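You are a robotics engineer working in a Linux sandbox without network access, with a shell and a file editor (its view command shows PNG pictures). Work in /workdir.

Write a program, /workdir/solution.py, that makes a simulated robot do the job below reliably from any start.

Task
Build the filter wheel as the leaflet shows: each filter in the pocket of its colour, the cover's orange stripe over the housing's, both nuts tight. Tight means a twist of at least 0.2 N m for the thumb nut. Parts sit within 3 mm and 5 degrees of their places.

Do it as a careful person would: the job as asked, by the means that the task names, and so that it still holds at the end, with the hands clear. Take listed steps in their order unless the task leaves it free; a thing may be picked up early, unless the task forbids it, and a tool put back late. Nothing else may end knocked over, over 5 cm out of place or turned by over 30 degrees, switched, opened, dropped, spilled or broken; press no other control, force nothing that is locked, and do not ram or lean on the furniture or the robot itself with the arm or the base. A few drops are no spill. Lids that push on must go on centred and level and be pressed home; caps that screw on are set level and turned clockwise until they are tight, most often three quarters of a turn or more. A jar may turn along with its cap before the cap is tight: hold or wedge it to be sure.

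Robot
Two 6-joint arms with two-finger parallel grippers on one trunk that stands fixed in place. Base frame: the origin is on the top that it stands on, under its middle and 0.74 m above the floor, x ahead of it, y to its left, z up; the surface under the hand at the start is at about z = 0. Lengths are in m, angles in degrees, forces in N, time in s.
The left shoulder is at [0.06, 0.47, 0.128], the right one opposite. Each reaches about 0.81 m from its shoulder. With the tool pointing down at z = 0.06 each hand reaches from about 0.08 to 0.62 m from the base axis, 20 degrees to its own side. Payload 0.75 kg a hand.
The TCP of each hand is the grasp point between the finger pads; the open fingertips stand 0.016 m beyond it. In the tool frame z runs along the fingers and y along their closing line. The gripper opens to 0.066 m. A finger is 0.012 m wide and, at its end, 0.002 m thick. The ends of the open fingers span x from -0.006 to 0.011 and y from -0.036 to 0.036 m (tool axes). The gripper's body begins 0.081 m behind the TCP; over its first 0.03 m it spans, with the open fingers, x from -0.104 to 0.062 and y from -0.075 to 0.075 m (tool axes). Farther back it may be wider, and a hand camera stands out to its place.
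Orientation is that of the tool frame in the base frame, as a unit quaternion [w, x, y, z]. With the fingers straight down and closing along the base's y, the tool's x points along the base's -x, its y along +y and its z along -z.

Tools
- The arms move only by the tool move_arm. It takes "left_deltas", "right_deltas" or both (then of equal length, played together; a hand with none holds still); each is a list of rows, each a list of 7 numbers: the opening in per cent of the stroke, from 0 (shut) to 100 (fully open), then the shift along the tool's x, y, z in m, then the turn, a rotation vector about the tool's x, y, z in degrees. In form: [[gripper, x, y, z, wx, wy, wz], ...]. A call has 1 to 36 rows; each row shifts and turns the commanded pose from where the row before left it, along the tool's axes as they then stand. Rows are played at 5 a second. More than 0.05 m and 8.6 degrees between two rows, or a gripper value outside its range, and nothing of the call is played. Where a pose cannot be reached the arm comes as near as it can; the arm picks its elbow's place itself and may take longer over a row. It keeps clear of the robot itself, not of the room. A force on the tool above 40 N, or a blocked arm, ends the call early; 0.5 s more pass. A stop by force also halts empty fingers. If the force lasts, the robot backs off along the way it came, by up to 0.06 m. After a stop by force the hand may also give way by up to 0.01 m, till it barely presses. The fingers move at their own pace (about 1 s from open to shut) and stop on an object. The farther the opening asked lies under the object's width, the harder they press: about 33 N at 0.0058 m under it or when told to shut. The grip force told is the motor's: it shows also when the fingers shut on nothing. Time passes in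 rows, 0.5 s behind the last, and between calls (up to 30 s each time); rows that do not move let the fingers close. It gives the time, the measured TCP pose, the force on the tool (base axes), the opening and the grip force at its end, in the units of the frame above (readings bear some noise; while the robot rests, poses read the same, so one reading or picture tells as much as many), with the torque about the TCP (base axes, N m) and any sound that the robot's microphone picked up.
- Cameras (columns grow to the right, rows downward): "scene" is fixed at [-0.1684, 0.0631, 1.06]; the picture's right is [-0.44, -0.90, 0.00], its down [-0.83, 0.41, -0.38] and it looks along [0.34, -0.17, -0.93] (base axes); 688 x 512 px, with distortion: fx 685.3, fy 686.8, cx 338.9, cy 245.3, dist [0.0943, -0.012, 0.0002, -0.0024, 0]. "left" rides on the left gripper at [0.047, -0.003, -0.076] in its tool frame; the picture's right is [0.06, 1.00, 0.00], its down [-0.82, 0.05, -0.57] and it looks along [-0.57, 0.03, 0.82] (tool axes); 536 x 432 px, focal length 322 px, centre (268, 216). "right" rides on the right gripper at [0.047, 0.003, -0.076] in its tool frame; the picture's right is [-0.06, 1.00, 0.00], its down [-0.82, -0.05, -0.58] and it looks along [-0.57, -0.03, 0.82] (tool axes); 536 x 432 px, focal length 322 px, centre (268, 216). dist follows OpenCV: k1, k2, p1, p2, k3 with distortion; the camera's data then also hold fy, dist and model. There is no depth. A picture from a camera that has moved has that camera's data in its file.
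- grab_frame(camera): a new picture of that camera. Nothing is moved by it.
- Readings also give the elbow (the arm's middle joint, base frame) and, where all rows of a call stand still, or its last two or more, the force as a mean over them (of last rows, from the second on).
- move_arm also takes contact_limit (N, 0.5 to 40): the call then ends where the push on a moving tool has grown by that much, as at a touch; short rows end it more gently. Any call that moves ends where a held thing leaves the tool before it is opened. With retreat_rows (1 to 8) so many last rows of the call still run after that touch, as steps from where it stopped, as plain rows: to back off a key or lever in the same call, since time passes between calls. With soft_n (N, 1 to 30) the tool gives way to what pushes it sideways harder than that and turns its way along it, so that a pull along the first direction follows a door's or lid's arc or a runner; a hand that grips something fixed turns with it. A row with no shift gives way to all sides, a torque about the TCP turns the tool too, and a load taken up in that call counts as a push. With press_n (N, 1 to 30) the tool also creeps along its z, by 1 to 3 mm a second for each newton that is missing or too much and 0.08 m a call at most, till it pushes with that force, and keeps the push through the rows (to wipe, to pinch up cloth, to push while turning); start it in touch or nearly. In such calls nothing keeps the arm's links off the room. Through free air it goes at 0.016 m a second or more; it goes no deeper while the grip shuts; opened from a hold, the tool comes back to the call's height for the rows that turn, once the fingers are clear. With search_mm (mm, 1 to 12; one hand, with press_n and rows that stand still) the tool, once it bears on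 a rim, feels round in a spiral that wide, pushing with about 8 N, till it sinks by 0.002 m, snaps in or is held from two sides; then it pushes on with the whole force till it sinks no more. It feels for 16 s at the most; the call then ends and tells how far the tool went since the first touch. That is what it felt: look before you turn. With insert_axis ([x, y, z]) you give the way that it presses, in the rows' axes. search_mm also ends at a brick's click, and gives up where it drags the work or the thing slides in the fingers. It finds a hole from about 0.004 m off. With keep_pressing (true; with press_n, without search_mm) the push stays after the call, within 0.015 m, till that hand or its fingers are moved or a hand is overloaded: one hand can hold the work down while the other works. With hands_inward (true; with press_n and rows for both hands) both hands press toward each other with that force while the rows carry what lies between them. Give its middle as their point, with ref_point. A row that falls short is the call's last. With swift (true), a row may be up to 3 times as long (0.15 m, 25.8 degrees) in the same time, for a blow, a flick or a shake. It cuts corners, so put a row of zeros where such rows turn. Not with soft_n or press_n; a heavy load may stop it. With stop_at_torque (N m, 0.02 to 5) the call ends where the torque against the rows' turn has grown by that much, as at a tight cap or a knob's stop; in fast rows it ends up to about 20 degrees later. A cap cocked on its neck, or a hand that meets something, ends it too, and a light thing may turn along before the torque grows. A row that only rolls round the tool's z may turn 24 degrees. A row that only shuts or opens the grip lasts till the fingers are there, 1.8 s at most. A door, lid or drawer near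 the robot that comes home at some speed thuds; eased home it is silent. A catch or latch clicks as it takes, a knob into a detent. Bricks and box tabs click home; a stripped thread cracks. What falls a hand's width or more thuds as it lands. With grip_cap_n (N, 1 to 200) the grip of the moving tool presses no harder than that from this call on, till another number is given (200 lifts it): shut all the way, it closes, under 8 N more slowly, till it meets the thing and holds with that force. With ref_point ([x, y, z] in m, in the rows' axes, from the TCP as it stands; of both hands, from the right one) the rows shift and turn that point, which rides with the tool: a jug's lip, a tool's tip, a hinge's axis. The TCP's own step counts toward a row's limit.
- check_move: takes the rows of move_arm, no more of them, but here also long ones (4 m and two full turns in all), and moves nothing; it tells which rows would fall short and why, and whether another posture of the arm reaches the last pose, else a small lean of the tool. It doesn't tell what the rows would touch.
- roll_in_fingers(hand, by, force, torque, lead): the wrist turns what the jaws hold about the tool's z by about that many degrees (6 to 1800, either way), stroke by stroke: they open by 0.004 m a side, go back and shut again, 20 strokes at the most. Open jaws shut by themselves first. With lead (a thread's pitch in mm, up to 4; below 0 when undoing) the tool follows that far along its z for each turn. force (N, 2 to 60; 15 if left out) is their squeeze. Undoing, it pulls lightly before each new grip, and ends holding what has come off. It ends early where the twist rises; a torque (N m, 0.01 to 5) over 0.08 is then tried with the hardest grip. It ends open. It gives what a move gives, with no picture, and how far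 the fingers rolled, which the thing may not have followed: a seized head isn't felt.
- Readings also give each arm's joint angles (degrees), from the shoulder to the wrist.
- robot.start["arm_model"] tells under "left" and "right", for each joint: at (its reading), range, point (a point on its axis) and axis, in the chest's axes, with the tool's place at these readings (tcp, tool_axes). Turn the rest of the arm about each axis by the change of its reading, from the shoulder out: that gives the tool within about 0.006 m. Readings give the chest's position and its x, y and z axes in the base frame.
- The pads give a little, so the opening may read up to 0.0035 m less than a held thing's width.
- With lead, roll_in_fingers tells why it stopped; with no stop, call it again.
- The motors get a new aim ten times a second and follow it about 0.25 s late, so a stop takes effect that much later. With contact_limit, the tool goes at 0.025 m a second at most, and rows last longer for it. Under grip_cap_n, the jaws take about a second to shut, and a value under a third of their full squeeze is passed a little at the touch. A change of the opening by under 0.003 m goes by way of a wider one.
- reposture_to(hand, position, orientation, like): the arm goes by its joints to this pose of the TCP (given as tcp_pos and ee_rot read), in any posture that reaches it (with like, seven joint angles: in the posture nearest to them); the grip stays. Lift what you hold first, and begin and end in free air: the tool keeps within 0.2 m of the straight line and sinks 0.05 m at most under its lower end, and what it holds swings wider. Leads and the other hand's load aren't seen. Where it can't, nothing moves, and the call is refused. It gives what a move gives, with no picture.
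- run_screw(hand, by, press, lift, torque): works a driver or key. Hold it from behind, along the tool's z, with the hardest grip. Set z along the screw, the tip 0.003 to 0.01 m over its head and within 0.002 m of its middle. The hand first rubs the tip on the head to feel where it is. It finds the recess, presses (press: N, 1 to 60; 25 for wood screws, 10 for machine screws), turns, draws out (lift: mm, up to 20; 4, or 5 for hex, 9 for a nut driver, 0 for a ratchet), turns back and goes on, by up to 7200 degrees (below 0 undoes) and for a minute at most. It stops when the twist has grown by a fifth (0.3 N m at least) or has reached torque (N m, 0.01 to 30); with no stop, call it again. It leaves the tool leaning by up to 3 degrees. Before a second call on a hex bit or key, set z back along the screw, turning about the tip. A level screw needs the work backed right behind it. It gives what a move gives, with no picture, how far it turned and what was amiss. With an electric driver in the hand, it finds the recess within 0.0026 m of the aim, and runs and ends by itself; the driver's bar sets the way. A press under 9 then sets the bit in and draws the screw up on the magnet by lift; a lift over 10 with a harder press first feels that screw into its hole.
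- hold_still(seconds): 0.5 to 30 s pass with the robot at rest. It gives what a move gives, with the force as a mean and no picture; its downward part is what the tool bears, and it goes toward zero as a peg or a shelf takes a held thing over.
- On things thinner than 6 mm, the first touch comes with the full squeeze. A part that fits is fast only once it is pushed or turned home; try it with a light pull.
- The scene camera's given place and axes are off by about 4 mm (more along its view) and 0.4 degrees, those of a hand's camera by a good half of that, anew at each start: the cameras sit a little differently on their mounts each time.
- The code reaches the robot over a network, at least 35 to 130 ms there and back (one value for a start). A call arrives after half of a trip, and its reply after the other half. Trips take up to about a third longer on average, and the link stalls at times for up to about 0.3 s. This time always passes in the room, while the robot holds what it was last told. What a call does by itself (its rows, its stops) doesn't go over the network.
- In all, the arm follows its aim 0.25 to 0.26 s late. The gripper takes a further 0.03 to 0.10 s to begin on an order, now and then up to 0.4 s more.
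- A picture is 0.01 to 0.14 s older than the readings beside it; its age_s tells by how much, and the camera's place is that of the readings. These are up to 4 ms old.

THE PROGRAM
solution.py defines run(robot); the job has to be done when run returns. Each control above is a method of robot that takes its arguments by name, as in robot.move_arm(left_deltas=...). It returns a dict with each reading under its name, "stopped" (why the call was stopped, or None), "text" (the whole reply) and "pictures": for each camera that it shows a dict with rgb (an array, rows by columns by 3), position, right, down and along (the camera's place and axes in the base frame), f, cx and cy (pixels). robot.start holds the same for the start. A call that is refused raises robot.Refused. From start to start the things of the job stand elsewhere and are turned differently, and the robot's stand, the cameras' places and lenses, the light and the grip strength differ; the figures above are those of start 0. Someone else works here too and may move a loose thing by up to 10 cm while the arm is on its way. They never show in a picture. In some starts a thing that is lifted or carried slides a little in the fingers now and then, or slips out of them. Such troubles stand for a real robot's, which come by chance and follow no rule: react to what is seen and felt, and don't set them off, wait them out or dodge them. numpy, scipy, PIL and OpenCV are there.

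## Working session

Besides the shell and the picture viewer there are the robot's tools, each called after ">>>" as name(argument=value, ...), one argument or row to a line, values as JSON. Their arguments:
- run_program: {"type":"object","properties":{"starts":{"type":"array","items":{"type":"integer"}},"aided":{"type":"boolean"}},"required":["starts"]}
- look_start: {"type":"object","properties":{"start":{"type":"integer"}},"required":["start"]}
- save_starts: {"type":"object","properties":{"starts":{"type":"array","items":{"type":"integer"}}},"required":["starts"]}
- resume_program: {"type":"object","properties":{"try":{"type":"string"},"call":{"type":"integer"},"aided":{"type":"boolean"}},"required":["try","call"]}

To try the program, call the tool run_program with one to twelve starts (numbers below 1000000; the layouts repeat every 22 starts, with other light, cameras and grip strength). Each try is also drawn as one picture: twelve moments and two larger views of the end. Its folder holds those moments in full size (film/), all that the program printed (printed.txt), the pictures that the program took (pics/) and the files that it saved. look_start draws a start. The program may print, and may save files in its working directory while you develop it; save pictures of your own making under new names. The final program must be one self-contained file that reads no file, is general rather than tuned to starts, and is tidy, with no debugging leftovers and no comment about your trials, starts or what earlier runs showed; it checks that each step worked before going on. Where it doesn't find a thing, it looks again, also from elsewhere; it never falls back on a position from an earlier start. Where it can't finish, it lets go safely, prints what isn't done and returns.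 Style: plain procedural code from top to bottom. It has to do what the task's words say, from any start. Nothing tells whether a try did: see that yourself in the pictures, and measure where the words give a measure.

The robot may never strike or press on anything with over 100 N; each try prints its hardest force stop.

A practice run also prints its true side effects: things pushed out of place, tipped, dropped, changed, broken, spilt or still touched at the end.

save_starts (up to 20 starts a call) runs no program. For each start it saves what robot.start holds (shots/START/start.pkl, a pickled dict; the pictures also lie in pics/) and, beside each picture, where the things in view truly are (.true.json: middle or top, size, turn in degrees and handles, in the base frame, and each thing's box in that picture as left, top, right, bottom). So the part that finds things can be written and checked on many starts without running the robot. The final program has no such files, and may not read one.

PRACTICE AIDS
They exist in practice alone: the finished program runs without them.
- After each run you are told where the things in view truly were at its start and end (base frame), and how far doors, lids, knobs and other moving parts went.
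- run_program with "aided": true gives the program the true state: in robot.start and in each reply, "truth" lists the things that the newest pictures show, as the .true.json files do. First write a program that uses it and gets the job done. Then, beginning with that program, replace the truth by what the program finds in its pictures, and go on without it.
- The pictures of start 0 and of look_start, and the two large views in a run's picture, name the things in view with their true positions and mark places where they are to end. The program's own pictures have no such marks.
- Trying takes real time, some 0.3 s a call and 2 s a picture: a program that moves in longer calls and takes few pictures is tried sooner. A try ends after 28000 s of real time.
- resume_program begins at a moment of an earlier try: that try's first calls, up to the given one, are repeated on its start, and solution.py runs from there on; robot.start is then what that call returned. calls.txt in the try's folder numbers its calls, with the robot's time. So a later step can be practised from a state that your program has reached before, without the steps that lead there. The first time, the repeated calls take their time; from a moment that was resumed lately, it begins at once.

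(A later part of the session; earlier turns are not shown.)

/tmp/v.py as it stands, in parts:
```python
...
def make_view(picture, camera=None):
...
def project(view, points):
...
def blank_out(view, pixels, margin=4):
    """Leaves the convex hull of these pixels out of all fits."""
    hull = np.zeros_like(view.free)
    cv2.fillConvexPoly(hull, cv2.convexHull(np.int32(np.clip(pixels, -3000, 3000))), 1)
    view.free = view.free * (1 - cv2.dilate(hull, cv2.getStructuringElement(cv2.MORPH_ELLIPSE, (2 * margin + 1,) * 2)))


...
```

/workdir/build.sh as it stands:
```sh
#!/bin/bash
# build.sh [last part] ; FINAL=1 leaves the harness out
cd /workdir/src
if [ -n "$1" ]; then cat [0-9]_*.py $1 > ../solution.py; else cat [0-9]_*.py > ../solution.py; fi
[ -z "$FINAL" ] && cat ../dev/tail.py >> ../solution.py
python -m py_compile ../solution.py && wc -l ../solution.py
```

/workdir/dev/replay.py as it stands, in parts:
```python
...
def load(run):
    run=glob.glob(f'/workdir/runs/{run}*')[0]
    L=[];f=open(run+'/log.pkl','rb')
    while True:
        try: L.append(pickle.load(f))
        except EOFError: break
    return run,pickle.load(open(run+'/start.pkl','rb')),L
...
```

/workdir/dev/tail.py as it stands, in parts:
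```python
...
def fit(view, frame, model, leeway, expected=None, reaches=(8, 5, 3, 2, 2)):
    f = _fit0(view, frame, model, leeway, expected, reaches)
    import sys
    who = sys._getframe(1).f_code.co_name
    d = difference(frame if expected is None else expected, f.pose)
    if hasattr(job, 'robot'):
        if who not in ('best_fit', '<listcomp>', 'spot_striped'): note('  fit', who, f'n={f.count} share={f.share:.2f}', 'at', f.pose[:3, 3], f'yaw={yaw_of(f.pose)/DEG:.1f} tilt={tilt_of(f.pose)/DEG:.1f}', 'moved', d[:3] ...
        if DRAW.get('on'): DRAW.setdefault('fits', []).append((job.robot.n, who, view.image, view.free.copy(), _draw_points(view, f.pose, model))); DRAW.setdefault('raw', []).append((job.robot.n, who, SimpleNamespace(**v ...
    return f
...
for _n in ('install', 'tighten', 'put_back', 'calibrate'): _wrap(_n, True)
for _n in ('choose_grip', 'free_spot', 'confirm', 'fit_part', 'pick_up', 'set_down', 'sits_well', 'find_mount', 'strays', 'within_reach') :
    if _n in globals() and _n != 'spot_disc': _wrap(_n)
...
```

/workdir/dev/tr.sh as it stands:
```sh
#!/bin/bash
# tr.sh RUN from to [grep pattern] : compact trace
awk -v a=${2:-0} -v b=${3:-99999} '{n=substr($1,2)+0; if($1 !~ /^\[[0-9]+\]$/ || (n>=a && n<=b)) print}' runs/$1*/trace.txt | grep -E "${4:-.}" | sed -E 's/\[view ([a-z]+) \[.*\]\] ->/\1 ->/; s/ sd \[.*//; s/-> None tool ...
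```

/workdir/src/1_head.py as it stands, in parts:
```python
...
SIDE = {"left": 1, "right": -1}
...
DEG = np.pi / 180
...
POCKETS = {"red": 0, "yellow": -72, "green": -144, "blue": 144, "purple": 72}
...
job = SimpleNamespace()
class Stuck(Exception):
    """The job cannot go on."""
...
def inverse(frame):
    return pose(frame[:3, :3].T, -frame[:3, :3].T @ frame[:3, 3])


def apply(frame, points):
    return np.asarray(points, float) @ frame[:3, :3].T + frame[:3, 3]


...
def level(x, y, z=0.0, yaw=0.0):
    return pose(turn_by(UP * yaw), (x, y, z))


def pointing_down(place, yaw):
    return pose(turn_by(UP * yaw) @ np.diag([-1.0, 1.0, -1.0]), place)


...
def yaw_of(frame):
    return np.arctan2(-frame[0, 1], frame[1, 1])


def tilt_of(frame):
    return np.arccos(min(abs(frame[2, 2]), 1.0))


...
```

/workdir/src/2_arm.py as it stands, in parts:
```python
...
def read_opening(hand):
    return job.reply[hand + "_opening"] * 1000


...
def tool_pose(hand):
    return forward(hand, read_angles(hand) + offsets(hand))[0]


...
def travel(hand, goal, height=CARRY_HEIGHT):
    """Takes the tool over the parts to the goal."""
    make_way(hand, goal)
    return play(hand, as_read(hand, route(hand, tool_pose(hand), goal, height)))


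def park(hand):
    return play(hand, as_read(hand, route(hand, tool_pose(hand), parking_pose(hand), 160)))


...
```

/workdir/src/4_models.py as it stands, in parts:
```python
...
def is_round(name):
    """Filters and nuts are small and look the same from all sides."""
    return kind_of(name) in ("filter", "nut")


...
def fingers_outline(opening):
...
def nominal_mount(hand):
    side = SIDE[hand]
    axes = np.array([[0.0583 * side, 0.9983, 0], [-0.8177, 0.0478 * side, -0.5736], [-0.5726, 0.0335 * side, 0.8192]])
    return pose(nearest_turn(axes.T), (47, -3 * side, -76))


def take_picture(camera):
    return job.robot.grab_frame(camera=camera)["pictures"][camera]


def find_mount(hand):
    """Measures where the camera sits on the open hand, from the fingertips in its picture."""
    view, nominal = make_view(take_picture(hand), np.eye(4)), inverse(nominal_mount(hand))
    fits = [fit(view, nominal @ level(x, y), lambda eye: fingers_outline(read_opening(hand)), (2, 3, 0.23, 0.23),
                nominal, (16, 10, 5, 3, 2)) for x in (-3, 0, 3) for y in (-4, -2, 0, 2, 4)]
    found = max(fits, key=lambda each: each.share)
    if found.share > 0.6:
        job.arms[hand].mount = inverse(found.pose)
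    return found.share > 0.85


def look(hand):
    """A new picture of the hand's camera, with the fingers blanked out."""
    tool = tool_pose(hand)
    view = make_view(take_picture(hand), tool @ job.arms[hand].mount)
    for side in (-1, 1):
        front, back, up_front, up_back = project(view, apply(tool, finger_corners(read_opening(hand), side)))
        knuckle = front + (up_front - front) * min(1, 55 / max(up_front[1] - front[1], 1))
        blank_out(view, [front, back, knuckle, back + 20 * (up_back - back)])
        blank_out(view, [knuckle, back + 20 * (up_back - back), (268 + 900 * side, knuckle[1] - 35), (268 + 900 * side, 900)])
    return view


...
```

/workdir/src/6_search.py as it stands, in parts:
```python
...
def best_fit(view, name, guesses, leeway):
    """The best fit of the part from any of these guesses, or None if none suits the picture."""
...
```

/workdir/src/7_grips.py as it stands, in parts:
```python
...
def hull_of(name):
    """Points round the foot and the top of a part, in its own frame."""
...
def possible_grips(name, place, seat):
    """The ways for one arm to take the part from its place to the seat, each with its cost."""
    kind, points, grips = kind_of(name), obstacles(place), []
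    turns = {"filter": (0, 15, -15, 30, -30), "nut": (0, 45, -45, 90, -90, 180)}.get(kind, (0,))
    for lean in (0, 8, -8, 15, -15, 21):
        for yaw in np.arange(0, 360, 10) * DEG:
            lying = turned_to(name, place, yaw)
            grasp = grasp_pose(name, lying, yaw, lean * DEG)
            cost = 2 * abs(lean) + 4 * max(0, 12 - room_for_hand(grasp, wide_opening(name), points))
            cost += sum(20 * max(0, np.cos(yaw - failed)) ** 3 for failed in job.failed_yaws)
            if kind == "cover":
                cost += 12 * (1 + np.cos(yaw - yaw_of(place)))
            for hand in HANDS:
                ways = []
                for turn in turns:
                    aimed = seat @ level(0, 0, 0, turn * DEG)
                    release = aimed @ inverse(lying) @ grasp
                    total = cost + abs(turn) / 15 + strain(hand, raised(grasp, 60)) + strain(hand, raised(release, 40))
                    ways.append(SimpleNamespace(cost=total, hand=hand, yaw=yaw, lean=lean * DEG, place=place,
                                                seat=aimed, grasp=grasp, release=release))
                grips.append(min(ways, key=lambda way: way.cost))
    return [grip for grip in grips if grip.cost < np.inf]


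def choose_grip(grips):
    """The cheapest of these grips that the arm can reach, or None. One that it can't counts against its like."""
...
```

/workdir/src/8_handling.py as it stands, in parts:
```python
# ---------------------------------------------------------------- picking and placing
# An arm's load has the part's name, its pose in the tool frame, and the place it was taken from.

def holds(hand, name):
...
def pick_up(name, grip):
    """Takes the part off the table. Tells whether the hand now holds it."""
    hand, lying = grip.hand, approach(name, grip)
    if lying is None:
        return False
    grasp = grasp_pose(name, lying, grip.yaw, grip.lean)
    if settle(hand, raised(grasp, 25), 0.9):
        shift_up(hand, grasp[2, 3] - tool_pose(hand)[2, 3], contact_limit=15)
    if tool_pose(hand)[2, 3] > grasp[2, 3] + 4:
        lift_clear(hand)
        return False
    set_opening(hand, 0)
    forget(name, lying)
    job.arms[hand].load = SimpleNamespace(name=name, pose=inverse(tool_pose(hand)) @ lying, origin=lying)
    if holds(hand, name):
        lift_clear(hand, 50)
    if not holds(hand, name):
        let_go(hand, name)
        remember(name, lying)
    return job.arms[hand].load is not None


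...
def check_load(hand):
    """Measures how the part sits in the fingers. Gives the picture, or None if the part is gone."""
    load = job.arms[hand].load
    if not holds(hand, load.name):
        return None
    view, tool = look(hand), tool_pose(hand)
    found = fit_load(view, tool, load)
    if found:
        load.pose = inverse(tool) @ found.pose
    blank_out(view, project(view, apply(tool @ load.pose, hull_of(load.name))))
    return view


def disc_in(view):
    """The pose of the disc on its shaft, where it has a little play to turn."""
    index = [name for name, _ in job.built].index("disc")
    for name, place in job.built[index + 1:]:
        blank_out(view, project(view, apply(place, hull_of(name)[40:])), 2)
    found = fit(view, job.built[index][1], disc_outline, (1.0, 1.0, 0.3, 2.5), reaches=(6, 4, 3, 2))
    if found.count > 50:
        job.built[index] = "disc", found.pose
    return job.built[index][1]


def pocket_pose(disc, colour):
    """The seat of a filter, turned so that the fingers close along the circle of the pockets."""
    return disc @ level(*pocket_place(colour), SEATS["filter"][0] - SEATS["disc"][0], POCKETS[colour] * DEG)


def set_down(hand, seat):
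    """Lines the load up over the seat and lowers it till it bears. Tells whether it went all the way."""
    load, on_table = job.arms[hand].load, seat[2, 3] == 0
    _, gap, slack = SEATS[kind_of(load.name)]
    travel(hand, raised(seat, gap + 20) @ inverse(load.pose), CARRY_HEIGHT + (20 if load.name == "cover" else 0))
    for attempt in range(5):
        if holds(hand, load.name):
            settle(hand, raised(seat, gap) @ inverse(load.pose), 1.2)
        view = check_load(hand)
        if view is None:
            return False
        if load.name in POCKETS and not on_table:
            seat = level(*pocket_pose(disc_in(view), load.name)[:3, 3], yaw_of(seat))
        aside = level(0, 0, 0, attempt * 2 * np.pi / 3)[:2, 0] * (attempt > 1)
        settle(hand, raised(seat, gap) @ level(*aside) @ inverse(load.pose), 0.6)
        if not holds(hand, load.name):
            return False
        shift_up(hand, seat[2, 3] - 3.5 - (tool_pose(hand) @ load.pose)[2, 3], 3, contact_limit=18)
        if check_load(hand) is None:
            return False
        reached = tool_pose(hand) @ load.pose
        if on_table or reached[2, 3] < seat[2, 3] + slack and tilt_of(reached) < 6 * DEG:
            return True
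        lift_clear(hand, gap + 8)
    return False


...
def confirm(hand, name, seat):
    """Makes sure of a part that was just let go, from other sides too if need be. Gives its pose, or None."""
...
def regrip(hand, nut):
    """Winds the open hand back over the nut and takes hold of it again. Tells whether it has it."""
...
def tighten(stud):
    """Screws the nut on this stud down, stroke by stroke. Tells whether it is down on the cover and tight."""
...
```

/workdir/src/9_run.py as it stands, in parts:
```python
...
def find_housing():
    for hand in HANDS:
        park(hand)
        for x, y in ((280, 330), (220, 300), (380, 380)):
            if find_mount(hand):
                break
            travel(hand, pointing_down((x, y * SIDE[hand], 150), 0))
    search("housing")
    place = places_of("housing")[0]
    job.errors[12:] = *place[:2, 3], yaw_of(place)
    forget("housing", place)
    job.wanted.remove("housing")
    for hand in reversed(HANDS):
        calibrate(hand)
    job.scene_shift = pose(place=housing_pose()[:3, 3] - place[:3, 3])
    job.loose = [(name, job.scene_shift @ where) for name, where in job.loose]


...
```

View /workdir/view/a.png

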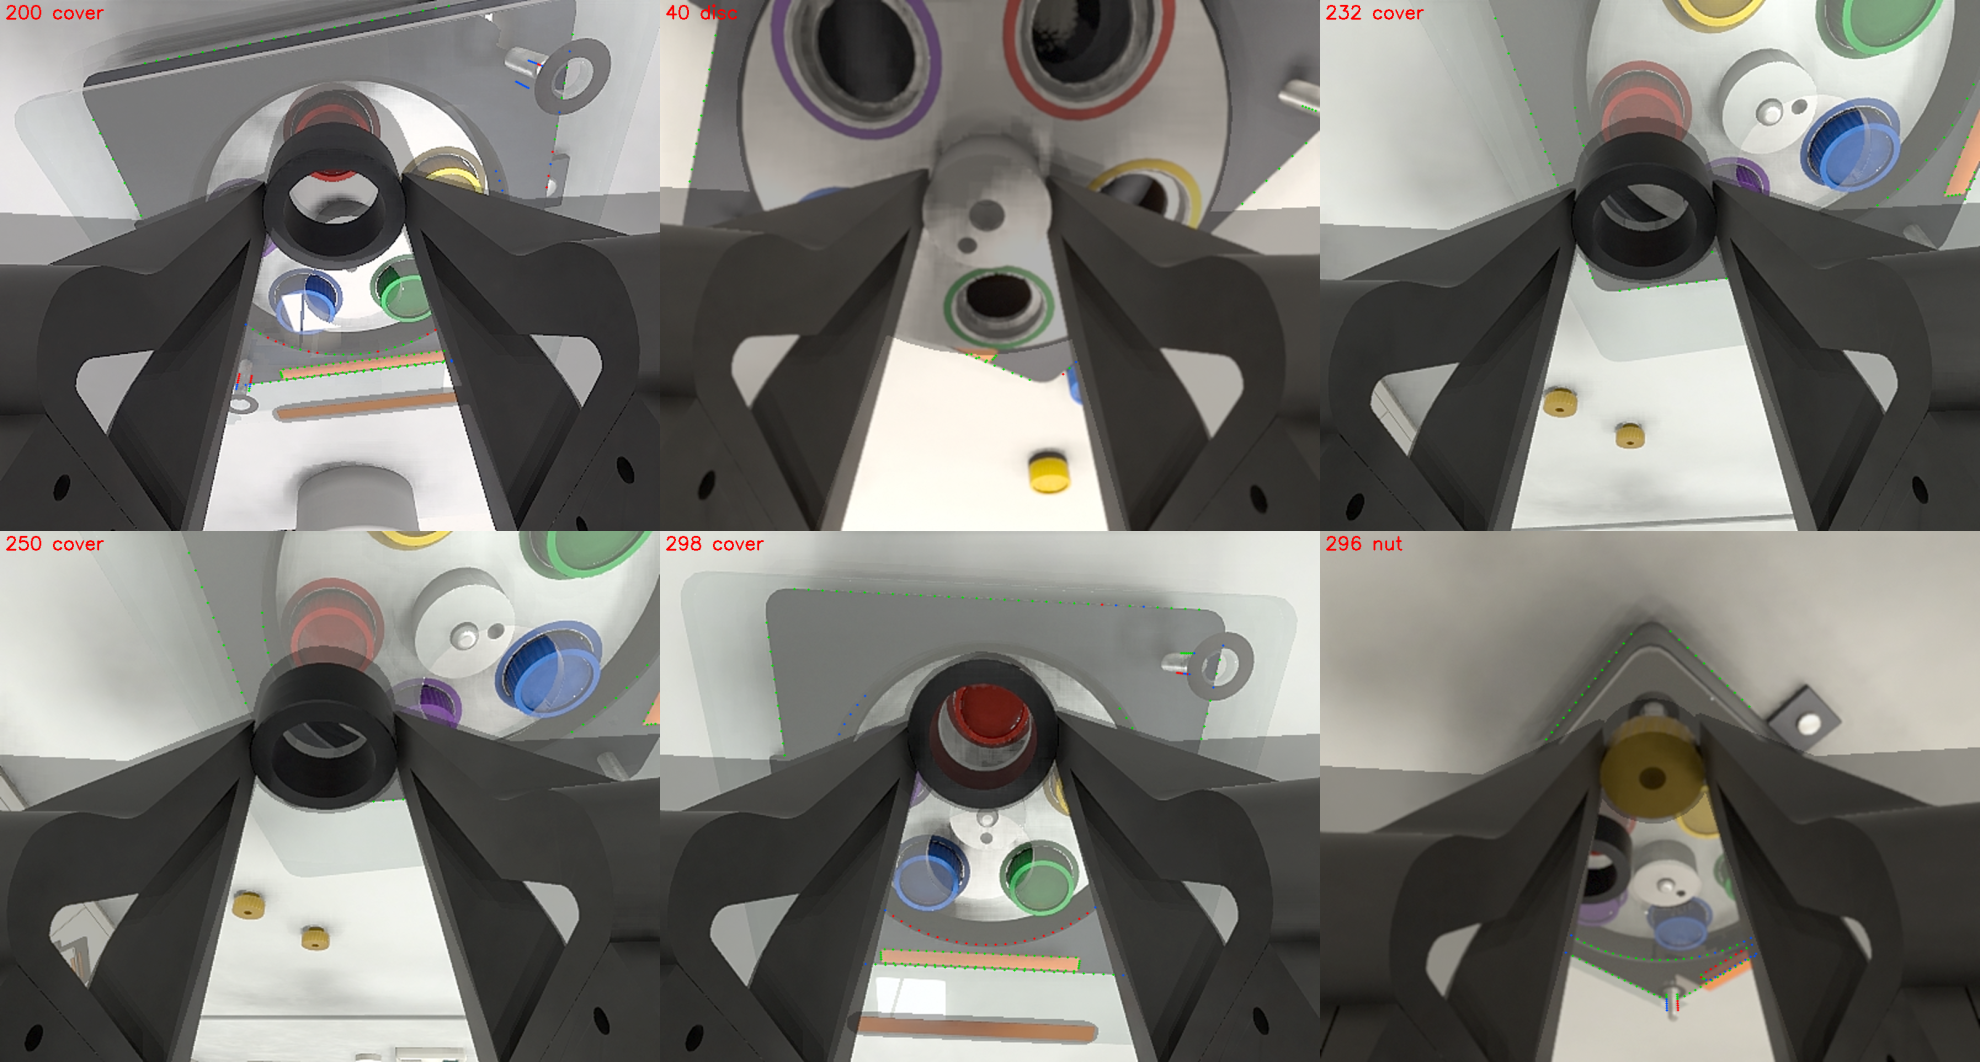

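```bash
cd /workdir; python - <<'E'
def sub(p,a,b):
    s=open(p).read(); assert s.count(a)==1,(p,a,s.count(a)); open(p,'w').write(s.replace(a,b))
p='src/4_models.py'; s=open(p).read()
old=s[s.index('def find_mount(hand):'):s.index('def look(hand):')]
sub(p,old,'''def fit_fingers(hand):
    """Fits the fingers of the open hand in its camera's picture. Gives the tool's pose as the camera sees it."""
    view, nominal = make_view(take_picture(hand), np.eye(4)), inverse(nominal_mount(hand))
    fits = [fit(view, nominal @ level(x, y), lambda eye: fingers_outline(read_opening(hand)), (2, 3, 0.23, 0.23),
                nominal, (16, 10, 5, 3, 2)) for x in (-3, 0, 3) for y in (-4, -2, 0, 2, 4)]
    return max(fits, key=lambda found: found.share)


def find_mount(hand):
    """Measures where the camera sits on the hand, over another background if the fingers show poorly."""
    park(hand)
    best = fit_fingers(hand)
    for x, y in ((280, 330), (220, 300), (380, 380)):
        if best.share < 0.88:
            travel(hand, pointing_down((x, y * SIDE[hand], 150), 0))
            best = max(best, fit_fingers(hand), key=lambda found: found.share)
    if best.share < 0.6:
        raise Stuck(f"the {hand} camera doesn't show the fingers")
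    job.arms[hand].mount = inverse(best.pose)


''')
sub('src/9_run.py','''        park(hand)
        for x, y in ((280, 330), (220, 300), (380, 380)):
            if find_mount(hand):
                break
            travel(hand, pointing_down((x, y * SIDE[hand], 150), 0))
''','''        find_mount(hand)
''')
sub('src/7_grips.py','''                cost += 12 * (1 + np.cos(yaw - yaw_of(place)))
''','''                cost += 35 * (1 + np.cos(yaw - yaw_of(place)))  # keeps the stripe in the camera's view
''')
p='src/8_handling.py'
sub(p,'''# An arm's load has the part's name, its pose in the tool frame, and the place it was taken from.
''','''# An arm's load has the part's name, the place it was taken from, its pose in the tool frame at first
# and now, and whether the last picture showed it sitting properly in the fingers.
''')
sub(p,'''    job.arms[hand].load = SimpleNamespace(name=name, pose=inverse(tool_pose(hand)) @ lying, origin=lying)
''','''    held = inverse(tool_pose(hand)) @ lying
    job.arms[hand].load = SimpleNamespace(name=name, origin=lying, first_pose=held, pose=held, proper=True)
''')
sub(p,'''        load.pose = inverse(tool) @ found.pose
''','''        load.pose = inverse(tool) @ found.pose
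    cocked = is_round(load.name) and tilt_of(inverse(load.first_pose) @ load.pose) > 4 * DEG
    load.proper = found is not None and not cocked
''')
sub(p,'''        if view is None:
            return False
        if load.name in POCKETS''','''        if view is None or not (load.proper or on_table):
            return False
        if load.name in POCKETS''')
sub(p,'''        if on_table or reached[2, 3] < seat[2, 3] + slack and tilt_of(reached) < 6 * DEG:
''','''        if on_table or load.proper and reached[2, 3] < seat[2, 3] + slack and tilt_of(reached) < 6 * DEG:
''')
old=open(p).read(); old=old[old.index('def disc_in(view):'):old.index('def pocket_pose(')]
sub(p,old,'''def disc_in(view):
    """The pose of the disc on its shaft, where it has a little play to turn."""
    disc = job.built[0][1]
    for name, place in job.built[1:]:
        blank_out(view, project(view, apply(place, hull_of(name)[40:])), 2)
    found = fit(view, disc, disc_outline, (1.0, 1.0, 0.3, 2.5), reaches=(6, 4, 3, 2))
    if found.share < 0.6:
        found = best_fit(view, "disc", [disc], (3, 2, 0.3, 4))
    if found and found.count > 50:
        job.built[0] = "disc", found.pose
    return job.built[0][1]


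''')
sub('dev/tail.py',"'find_mount', ","'fit_fingers', ")
sub('dev/tail.py',"('best_fit', '<listcomp>', 'spot_striped')","('best_fit', '<listcomp>', 'spot_striped', 'fit_fingers')")
E
./build.sh; sed -n '/^def set_down/,/^def sits_well/p' src/8_handling.py
```

```text
1512 ../solution.py
def set_down(hand, seat):
    """Lines the load up over the seat and lowers it till it bears. Tells whether it went all the way."""
    load, on_table = job.arms[hand].load, seat[2, 3] == 0
    _, gap, slack = SEATS[kind_of(load.name)]
    travel(hand, raised(seat, gap + 20) @ inverse(load.pose), CARRY_HEIGHT + (20 if load.name == "cover" else 0))
    for attempt in range(5):
        if holds(hand, load.name):
            settle(hand, raised(seat, gap) @ inverse(load.pose), 1.2)
        view = check_load(hand)
        if view is None or not (load.proper or on_table):
            return False
        if load.name in POCKETS and not on_table:
            seat = level(*pocket_pose(disc_in(view), load.name)[:3, 3], yaw_of(seat))
        aside = level(0, 0, 0, attempt * 2 * np.pi / 3)[:2, 0] * (attempt > 1)
        settle(hand, raised(seat, gap) @ level(*aside) @ inverse(load.pose), 0.6)
        if not holds(hand, load.name):
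            return False
        shift_up(hand, seat[2, 3] - 3.5 - (tool_pose(hand) @ load.pose)[2, 3], 3, contact_limit=18)
        if check_load(hand) is None:
            return False
        reached = tool_pose(hand) @ load.pose
        if on_table or load.proper and reached[2, 3] < seat[2, 3] + slack and tilt_of(reached) < 6 * DEG:
            return True
        lift_clear(hand, gap + 8)
    return False


def sits_well(view, name, seat):
```

```bash
cd /workdir; sed -i 's/        lift_clear(hand, gap + 8)/        lift_clear(hand, gap + 20)/' src/8_handling.py; ./build.sh; cat > dev/sum.sh <<'E'
#!/bin/bash
# sum.sh RUNPREFIX : the hitches in each run
for d in runs/$1*; do r=$(basename $d); echo "== $r $(tail -2 $d/printed.txt | tr '\n' ' ')"
W=150 dev/tr.sh $r 0 99999 'pick_up.*False|set_down.*False|confirm.*None|## put_back|REFUSED|settle .* False|regrip.*False|choose_grip.*None|tighten.*->.*False|left the tool|passed its limit|out of reach|Traceback|shift_up \[[a-z]+ -[0-9.]+ 3\].*part<\S+ \S+ (1[7-9]|2[0-9]|3[6-9]|4[89]|5[0-9])\.' | sed -E 's/ grip\((left|right) cost=([0-9.]+) yaw=([0-9]+) lean=(\S+) from=<(\S+) (\S+) .*/ \1 c\2 y\3 l\4 (\5 \6) False/; s/tool<.*//; s/move_arm stopped in row//' | cut -c1-90 | head -${2:-8}; done
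E
chmod +x dev/sum.sh
```

```text
1512 ../solution.py
```

>>> run_program(
  starts=[2204,2205,2209,2210,2212,2213,2214,2215,2216,2217,2218,2219],
  aided=true,
)

```text
start 2204: the program ran to its end; ended at 834 s after 407 calls; force stops 0; side effects: none; picture: runs/028_start2204/film.png
truly, at the start (base frame, m): filter disc middle [0.215, 0.21, 0.012], turned -46.0 degrees; red filter middle [0.336, 0.243, 0.009], turned -86.0 degrees; yellow filter middle [0.104, 0.037, 0.009], turned 18.0 degrees; green filter middle [0.205, 0.417, 0.009], turned -114.0 degrees; blue filter middle [0.182, -0.16, 0.009], turned 119.0 degrees; purple filter middle [0.247, 0.355, 0.009], turned 43.0 degrees; clear cover middle [0.37, -0.203, 0.011], turned -91.0 degrees; thumb nut middle [0.379, 0.36, 0.008], turned 115.0 degrees; thumb nut middle [0.421, 0.29, 0.008], turned 138.0 degrees; leaflet middle [0.621, 0.154, 0.133], turned -105.0 degrees
truly, at the end (base frame, m): filter disc middle [0.275, 0.07, 0.023], turned -89.0 degrees; red filter middle [0.317, 0.071, 0.023], turned -43.0 degrees; yellow filter middle [0.289, 0.03, 0.023], turned 26.0 degrees; green filter middle [0.242, 0.045, 0.023], turned 120.0 degrees; blue filter middle [0.241, 0.094, 0.023], turned -87.0 degrees; purple filter middle [0.288, 0.11, 0.023], turned 147.0 degrees; clear cover middle [0.275, 0.07, 0.043], turned -90.0 degrees; thumb nut middle [0.335, 0.01, 0.045], turned -72.0 degrees; thumb nut middle [0.215, 0.13, 0.045], turned 106.0 degrees; leaflet middle [0.621, 0.154, 0.133], turned -105.0 degrees
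The filter wheel is built.
calls 407 clock 833.5 cpu 37.2

start 2205: the program ran to its end; ended at 799 s after 402 calls; force stops 0; side effects: none; picture: runs/028_start2205/film.png
truly, at the start (base frame, m): filter disc middle [0.379, 0.121, 0.012], turned 93.0 degrees; red filter middle [0.114, -0.155, 0.009], turned 72.0 degrees; yellow filter middle [0.111, -0.272, 0.009], turned 40.0 degrees; green filter middle [0.164, 0.207, 0.009], turned -53.0 degrees; blue filter middle [0.105, -0.353, 0.009], turned -117.0 degrees; purple filter middle [0.268, 0.243, 0.009], turned 36.0 degrees; clear cover middle [0.364, -0.356, 0.011], turned 95.0 degrees; thumb nut middle [0.166, 0.083, 0.008], turned 56.0 degrees; thumb nut middle [0.237, 0.18, 0.008], turned 87.0 degrees
truly, at the end (base frame, m): filter disc middle [0.275, -0.03, 0.023], turned -90.0 degrees; red filter middle [0.316, -0.03, 0.023], turned -10.0 degrees; yellow filter middle [0.287, -0.07, 0.023], turned -103.0 degrees; green filter middle [0.241, -0.054, 0.023], turned -132.0 degrees; blue filter middle [0.241, -0.005, 0.023], turned -45.0 degrees; purple filter middle [0.288, 0.01, 0.023], turned 154.0 degrees; clear cover middle [0.274, -0.03, 0.043], turned -90.0 degrees; thumb nut middle [0.335, -0.09, 0.045], turned 102.0 degrees; thumb nut middle [0.215, 0.03, 0.045], turned 87.0 degrees
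The filter wheel is built.
calls 402 clock 799.4 cpu 37.2

start 2209: the program ran to its end; ended at 967 s after 512 calls; force stops 0; side effects: none; picture: runs/028_start2209/film.png
truly, at the start (base frame, m): filter disc middle [0.334, 0.16, 0.012], turned -162.0 degrees; red filter middle [0.188, -0.427, 0.009], turned -179.0 degrees; yellow filter middle [0.134, -0.363, 0.009], turned 51.0 degrees; green filter middle [0.195, 0.214, 0.009], turned -163.0 degrees; blue filter middle [0.064, -0.186, 0.009], turned -83.0 degrees; purple filter middle [0.224, 0.28, 0.009], turned 24.0 degrees; clear cover middle [0.323, -0.226, 0.011], turned -29.0 degrees; thumb nut middle [0.334, 0.321, 0.008], turned -26.0 degrees; thumb nut middle [0.278, 0.287, 0.008], turned -177.0 degrees; leaflet middle [0.613, -0.043, 0.133], turned -83.0 degrees
truly, at the end (base frame, m): filter disc middle [0.275, -0.03, 0.023], turned -90.0 degrees; red filter middle [0.317, -0.03, 0.023], turned 160.0 degrees; yellow filter middle [0.288, -0.07, 0.023], turned 87.0 degrees; green filter middle [0.241, -0.055, 0.023], turned 115.0 degrees; blue filter middle [0.241, -0.005, 0.023], turned -29.0 degrees; purple filter middle [0.288, 0.01, 0.023], turned 149.0 degrees; clear cover middle [0.275, -0.029, 0.043], turned -90.0 degrees; thumb nut middle [0.215, 0.03, 0.045], turned -60.0 degrees; thumb nut middle [0.335, -0.09, 0.045], turned -104.0 degrees
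The filter wheel is built.
calls 512 clock 967.1 cpu 44.1

start 2210: the program ran to its end; ended at 918 s after 433 calls; force stops 0; side effects: none; picture: runs/028_start2210/film.png
truly, at the start (base frame, m): filter disc middle [0.363, 0.11, 0.012], turned -155.0 degrees; red filter middle [0.381, -0.057, 0.009], turned -103.0 degrees; yellow filter middle [0.174, -0.17, 0.009], turned 12.0 degrees; green filter middle [0.25, 0.339, 0.009], turned 107.0 degrees; blue filter middle [0.104, -0.29, 0.009], turned -155.0 degrees; purple filter middle [0.21, 0.23, 0.009], turned -26.0 degrees; clear cover middle [0.339, -0.368, 0.011], turned -41.0 degrees; thumb nut middle [0.225, 0.117, 0.008], turned 154.0 degrees; thumb nut middle [0.132, 0.009, 0.008], turned 153.0 degrees
truly, at the end (base frame, m): filter disc middle [0.275, -0.03, 0.023], turned -90.0 degrees; red filter middle [0.317, -0.03, 0.023], turned 78.0 degrees; yellow filter middle [0.288, -0.07, 0.023], turned -131.0 degrees; green filter middle [0.241, -0.054, 0.023], turned -8.0 degrees; blue filter middle [0.241, -0.005, 0.023], turned -89.0 degrees; purple filter middle [0.288, 0.01, 0.023], turned 112.0 degrees; clear cover middle [0.275, -0.029, 0.043], turned -90.0 degrees; thumb nut middle [0.215, 0.03, 0.045], turned 151.0 degrees; thumb nut middle [0.335, -0.09, 0.045], turned -175.0 degrees; ramp block middle [0.226, 0.835, 0.029], turned -90.0 degrees
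The filter wheel is built.
calls 433 clock 917.6 cpu 39.6

start 2212: the program ran to its end; ended at 828 s after 390 calls; force stops 0; side effects: none; picture: runs/028_start2212/film.png
truly, at the start (base frame, m): filter disc middle [0.331, 0.17, 0.012], turned -76.0 degrees; red filter middle [0.149, -0.154, 0.009], turned 7.0 degrees; yellow filter middle [0.15, -0.332, 0.009], turned -167.0 degrees; green filter middle [0.402, 0.293, 0.009], turned -15.0 degrees; blue filter middle [0.097, -0.102, 0.009], turned -172.0 degrees; purple filter middle [0.179, 0.21, 0.009], turned 67.0 degrees; clear cover middle [0.318, -0.199, 0.011], turned -171.0 degrees; thumb nut middle [0.076, 0.26, 0.008], turned -14.0 degrees; thumb nut middle [0.162, 0.298, 0.008], turned 34.0 degrees; leaflet middle [0.569, -0.058, 0.133], turned -105.0 degrees
truly, at the end (base frame, m): filter disc middle [0.225, 0.02, 0.023], turned -89.0 degrees; red filter middle [0.267, 0.02, 0.023], turned -63.0 degrees; yellow filter middle [0.238, -0.02, 0.023], turned 61.0 degrees; green filter middle [0.192, -0.005, 0.023], turned -129.0 degrees; blue filter middle [0.191, 0.044, 0.023], turned -107.0 degrees; purple filter middle [0.237, 0.06, 0.023], turned -150.0 degrees; clear cover middle [0.225, 0.021, 0.043], turned -90.0 degrees; thumb nut middle [0.165, 0.08, 0.045], turned 15.0 degrees; thumb nut middle [0.285, -0.04, 0.045], turned -110.0 degrees
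The filter wheel is built.
calls 390 clock 827.5 cpu 36.1

start 2213: the program ran to its end; ended at 973 s after 477 calls; force stops 0; side effects: none; picture: runs/028_start2213/film.png
truly, at the start (base frame, m): filter disc middle [0.29, 0.195, 0.012], turned 55.0 degrees; red filter middle [0.284, -0.335, 0.009], turned -85.0 degrees; yellow filter middle [0.111, -0.204, 0.009], turned 58.0 degrees; green filter middle [0.398, 0.33, 0.009], turned -126.0 degrees; blue filter middle [0.094, -0.107, 0.009], turned 121.0 degrees; purple filter middle [0.245, -0.213, 0.009], turned 146.0 degrees; clear cover middle [0.368, -0.176, 0.011], turned -1.0 degrees; thumb nut middle [0.08, 0.181, 0.008], turned 25.0 degrees; thumb nut middle [0.162, 0.255, 0.008], turned -160.0 degrees; leaflet middle [0.579, 0.006, 0.133], turned -95.0 degrees
truly, at the end (base frame, m): filter disc middle [0.225, 0.02, 0.023], turned -88.0 degrees; red filter middle [0.267, 0.021, 0.023], turned -115.0 degrees; yellow filter middle [0.239, -0.019, 0.023], turned -91.0 degrees; green filter middle [0.192, -0.006, 0.023], turned 112.0 degrees; blue filter middle [0.19, 0.043, 0.023], turned -170.0 degrees; purple filter middle [0.237, 0.06, 0.023], turned 175.0 degrees; clear cover middle [0.224, 0.02, 0.043], turned -90.0 degrees; thumb nut middle [0.165, 0.08, 0.045], turned 52.0 degrees; thumb nut middle [0.285, -0.04, 0.045], turned 55.0 degrees
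The filter wheel is built.
calls 477 clock 973.1 cpu 38.5

start 2214: the program ran to its end; ended at 863 s after 434 calls; force stops 0; side effects: none; picture: runs/028_start2214/film.png
truly, at the start (base frame, m): filter disc middle [0.224, 0.22, 0.012], turned -173.0 degrees; red filter middle [0.219, -0.368, 0.009], turned -112.0 degrees; yellow filter middle [0.103, -0.34, 0.009], turned 154.0 degrees; green filter middle [0.073, 0.216, 0.009], turned 73.0 degrees; blue filter middle [0.198, -0.298, 0.009], turned -23.0 degrees; purple filter middle [0.375, 0.247, 0.009], turned -160.0 degrees; clear cover middle [0.336, -0.229, 0.011], turned 6.0 degrees; thumb nut middle [0.113, 0.071, 0.008], turned -17.0 degrees; thumb nut middle [0.046, 0.147, 0.008], turned 42.0 degrees; leaflet middle [0.567, 0.115, 0.133], turned -100.0 degrees
truly, at the end (base frame, m): filter disc middle [0.225, 0.02, 0.023], turned -89.0 degrees; red filter middle [0.267, 0.021, 0.023], turned -143.0 degrees; yellow filter middle [0.239, -0.019, 0.023], turned 8.0 degrees; green filter middle [0.192, -0.005, 0.023], turned 19.0 degrees; blue filter middle [0.191, 0.044, 0.023], turned 73.0 degrees; purple filter middle [0.238, 0.06, 0.023], turned -73.0 degrees; clear cover middle [0.225, 0.02, 0.043], turned -90.0 degrees; thumb nut middle [0.285, -0.04, 0.045], turned 83.0 degrees; thumb nut middle [0.165, 0.08, 0.045], turned 65.0 degrees; leaflet middle [0.567, 0.115, 0.133], turned -100.0 degrees
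The filter wheel is built.
calls 434 clock 862.9 cpu 39.2

start 2215: the program ran to its end; ended at 867 s after 426 calls; force stops 0; side effects: none; picture: runs/028_start2215/film.png
truly, at the start (base frame, m): filter disc middle [0.34, 0.188, 0.012], turned 112.0 degrees; red filter middle [0.107, -0.27, 0.009], turned -3.0 degrees; yellow filter middle [0.226, -0.147, 0.009], turned -90.0 degrees; green filter middle [0.178, 0.181, 0.009], turned -97.0 degrees; blue filter middle [0.172, -0.294, 0.009], turned 154.0 degrees; purple filter middle [0.123, 0.262, 0.009], turned 9.0 degrees; clear cover middle [0.374, -0.259, 0.011], turned 165.0 degrees; thumb nut middle [0.105, -0.009, 0.008], turned 130.0 degrees; thumb nut middle [0.109, 0.068, 0.008], turned -154.0 degrees; leaflet middle [0.619, 0.061, 0.133], turned -88.0 degrees
truly, at the end (base frame, m): filter disc middle [0.275, -0.03, 0.023], turned -90.0 degrees; red filter middle [0.317, -0.03, 0.023], turned -83.0 degrees; yellow filter middle [0.288, -0.069, 0.023], turned 137.0 degrees; green filter middle [0.241, -0.054, 0.023], turned -173.0 degrees; blue filter middle [0.241, -0.005, 0.023], turned -123.0 degrees; purple filter middle [0.288, 0.01, 0.023], turned 152.0 degrees; clear cover middle [0.274, -0.029, 0.043], turned -90.0 degrees; thumb nut middle [0.215, 0.03, 0.045], turned 76.0 degrees; thumb nut middle [0.335, -0.09, 0.045], turned -131.0 degrees
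The filter wheel is built.
calls 426 clock 866.5 cpu 39.8

start 2216: the program ran to its end; ended at 906 s after 435 calls; force stops 0; side effects: none; picture: runs/028_start2216/film.png
truly, at the start (base frame, m): filter disc middle [0.104, 0.236, 0.012], turned -118.0 degrees; red filter middle [0.295, -0.198, 0.009], turned -103.0 degrees; yellow filter middle [0.176, -0.244, 0.009], turned -170.0 degrees; green filter middle [0.388, 0.144, 0.009], turned 41.0 degrees; blue filter middle [0.214, -0.147, 0.009], turned -103.0 degrees; clear cover middle [0.368, -0.371, 0.011], turned 136.0 degrees; thumb nut middle [0.274, 0.274, 0.008], turned 40.0 degrees; thumb nut middle [0.204, 0.404, 0.008], turned 108.0 degrees; leaflet middle [0.604, -0.013, 0.133], turned -108.0 degrees
truly, at the end (base frame, m): filter disc middle [0.275, -0.03, 0.023], turned -90.0 degrees; red filter middle [0.317, -0.03, 0.023], turned -153.0 degrees; yellow filter middle [0.288, -0.07, 0.023], turned 58.0 degrees; green filter middle [0.241, -0.054, 0.023], turned -57.0 degrees; blue filter middle [0.242, -0.006, 0.023], turned -37.0 degrees; purple filter middle [0.288, 0.01, 0.023], turned 81.0 degrees; clear cover middle [0.274, -0.029, 0.043], turned -90.0 degrees; thumb nut middle [0.335, -0.09, 0.045], turned 107.0 degrees; thumb nut middle [0.215, 0.03, 0.045], turned 75.0 degrees
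The filter wheel is built.
calls 435 clock 906.3 cpu 41.5

start 2217: the program ran to its end; ended at 952 s after 447 calls; force stops 0; side effects: none; picture: runs/028_start2217/film.png
truly, at the start (base frame, m): filter disc middle [0.26, 0.221, 0.012], turned -114.0 degrees; red filter middle [0.076, -0.167, 0.009], turned 17.0 degrees; yellow filter middle [0.267, -0.378, 0.009], turned 79.0 degrees; blue filter middle [0.179, -0.366, 0.009], turned 151.0 degrees; purple filter middle [-0.003, 0.2, 0.009], turned 171.0 degrees; clear cover middle [0.219, -0.18, 0.011], turned -27.0 degrees; thumb nut middle [0.343, 0.405, 0.008], turned -180.0 degrees; thumb nut middle [0.069, 0.185, 0.008], turned 141.0 degrees; leaflet middle [0.564, -0.061, 0.133], turned -72.0 degrees
truly, at the end (base frame, m): filter disc middle [0.225, 0.02, 0.023], turned -88.0 degrees; red filter middle [0.267, 0.021, 0.023], turned -72.0 degrees; yellow filter middle [0.239, -0.019, 0.023], turned -11.0 degrees; green filter middle [0.192, -0.006, 0.023], turned -138.0 degrees; blue filter middle [0.19, 0.043, 0.023], turned -103.0 degrees; purple filter middle [0.237, 0.06, 0.023], turned -14.0 degrees; clear cover middle [0.225, 0.021, 0.043], turned -90.0 degrees; thumb nut middle [0.285, -0.04, 0.045], turned -10.0 degrees; thumb nut middle [0.165, 0.08, 0.045], turned 167.0 degrees
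The filter wheel is built.
calls 447 clock 951.9 cpu 39.5

start 2218: the program ran to its end; ended at 812 s after 380 calls; force stops 0; side effects: none; picture: runs/028_start2218/film.png
truly, at the start (base frame, m): filter disc middle [0.312, 0.162, 0.012], turned 30.0 degrees; red filter middle [0.251, -0.37, 0.009], turned -131.0 degrees; yellow filter middle [0.33, -0.125, 0.009], turned -19.0 degrees; green filter middle [0.161, 0.226, 0.009], turned -155.0 degrees; blue filter middle [0.083, -0.058, 0.009], turned -19.0 degrees; purple filter middle [0.159, 0.137, 0.009], turned 83.0 degrees; clear cover middle [0.384, -0.318, 0.011], turned 13.0 degrees; thumb nut middle [0.303, 0.3, 0.008], turned 77.0 degrees; thumb nut middle [0.028, 0.121, 0.008], turned 59.0 degrees; leaflet middle [0.587, 0.016, 0.133], turned -90.0 degrees
truly, at the end (base frame, m): filter disc middle [0.275, -0.03, 0.023], turned -88.0 degrees; red filter middle [0.317, -0.028, 0.023], turned -160.0 degrees; yellow filter middle [0.289, -0.069, 0.023], turned -180.0 degrees; green filter middle [0.242, -0.055, 0.023], turned 133.0 degrees; blue filter middle [0.241, -0.006, 0.023], turned 156.0 degrees; purple filter middle [0.287, 0.01, 0.023], turned -132.0 degrees; clear cover middle [0.274, -0.03, 0.043], turned -90.0 degrees; thumb nut middle [0.335, -0.09, 0.045], turned 139.0 degrees; thumb nut middle [0.215, 0.03, 0.045], turned 38.0 degrees
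The filter wheel is built.
calls 380 clock 811.9 cpu 41.3

start 2219: the program ran to its end; ended at 817 s after 405 calls; force stops 0; side effects: none; picture: runs/028_start2219/film.png
truly, at the start (base frame, m): filter disc middle [0.318, 0.177, 0.012], turned -77.0 degrees; red filter middle [0.143, -0.096, 0.009], turned -15.0 degrees; yellow filter middle [0.136, -0.336, 0.009], turned 22.0 degrees; green filter middle [0.445, 0.265, 0.009], turned -90.0 degrees; blue filter middle [0.172, -0.18, 0.009], turned 41.0 degrees; purple filter middle [0.384, -0.031, 0.009], turned -116.0 degrees; clear cover middle [0.377, -0.233, 0.011], turned 105.0 degrees; thumb nut middle [0.304, 0.332, 0.008], turned -69.0 degrees; thumb nut middle [0.058, 0.15, 0.008], turned 47.0 degrees; leaflet middle [0.629, -0.06, 0.133], turned -86.0 degrees
truly, at the end (base frame, m): filter disc middle [0.275, -0.03, 0.023], turned -88.0 degrees; red filter middle [0.317, -0.029, 0.023], turned -94.0 degrees; yellow filter middle [0.289, -0.069, 0.023], turned -109.0 degrees; green filter middle [0.242, -0.056, 0.023], turned 155.0 degrees; blue filter middle [0.24, -0.006, 0.023], turned 117.0 degrees; purple filter middle [0.287, 0.01, 0.023], turned 148.0 degrees; clear cover middle [0.275, -0.029, 0.043], turned -90.0 degrees; thumb nut middle [0.215, 0.03, 0.045], turned -100.0 degrees; thumb nut middle [0.335, -0.09, 0.045], turned -106.0 degrees
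The filter wheel is built.
calls 405 clock 817.3 cpu 41.9
```

```bash
cd /workdir; dev/sum.sh 028
```

```text
== 028_start2204 The filter wheel is built. calls 407 clock 833.5 cpu 37.2 
== 028_start2205 The filter wheel is built. calls 402 clock 799.4 cpu 37.2 
== 028_start2209 The filter wheel is built. calls 512 clock 967.1 cpu 44.1 
[61] > right hand out of reach, row 3 (row 3: the arm would meet the robot's body; short b
[62] pick_up [red right c0.1 y20 l0 (188.9 -432.5) False
[127] shift_up [right -24.98 3] -> True 
[223] shift_up [left -22.75 3] -> True 
== 028_start2210 The filter wheel is built. calls 433 clock 917.6 cpu 39.6 
[178] shift_up [left -24.54 3] -> True 
== 028_start2212 The filter wheel is built. calls 390 clock 827.5 cpu 36.1 
== 028_start2213 The filter wheel is built. calls 477 clock 973.1 cpu 38.5 
[216] >  8 (right hand): the held thing left the tool; the commanded pose is now the measu
[216] set_down [right <231.1 21.9 32.0 y-0.0 t0.0>] -> False 
[216] ## put_back [right] t=412.4
== 028_start2214 The filter wheel is built. calls 434 clock 862.9 cpu 39.2 
[156] pick_up [purple left c0.7 y330 l0 (377.1 248.8) False
[160] pick_up [purple left c0.7 y330 l0 (385.7 268.2) False
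[261] shift_up [right -20.65 3] -> True 
== 028_start2215 The filter wheel is built. calls 426 clock 866.5 cpu 39.8 
[32] pick_up [disc left c0.6 y230 l0 (337.3 183.3) False
[37] pick_up [disc left c0.6 y40 l0 (338.7 184.2) False
== 028_start2216 The filter wheel is built. calls 435 clock 906.3 cpu 41.5 
[128] > left hand out of reach, row 2 (row 2: the arm is stretched; short by 0.003 m and 0
[136] pick_up [blue right c0.7 y110 l0 (211.8 -149.8) False
[141] pick_up [blue right c1.1 y270 l0 (211.8 -151.4) False
== 028_start2217 The filter wheel is built. calls 447 clock 951.9 cpu 39.5 
== 028_start2218 The filter wheel is built. calls 380 clock 811.9 cpu 41.3 
== 028_start2219 The filter wheel is built. calls 405 clock 817.3 cpu 41.9 
[112] shift_up [left -23.31 3] -> True 
[215] >  7 (right hand): the held thing left the tool; the commanded pose is now the measu
[215] set_down [right <339.9 -88.0 43.4 y135.1 t0.0>] -> False 
[215] ## put_back [right] t=409.3
```

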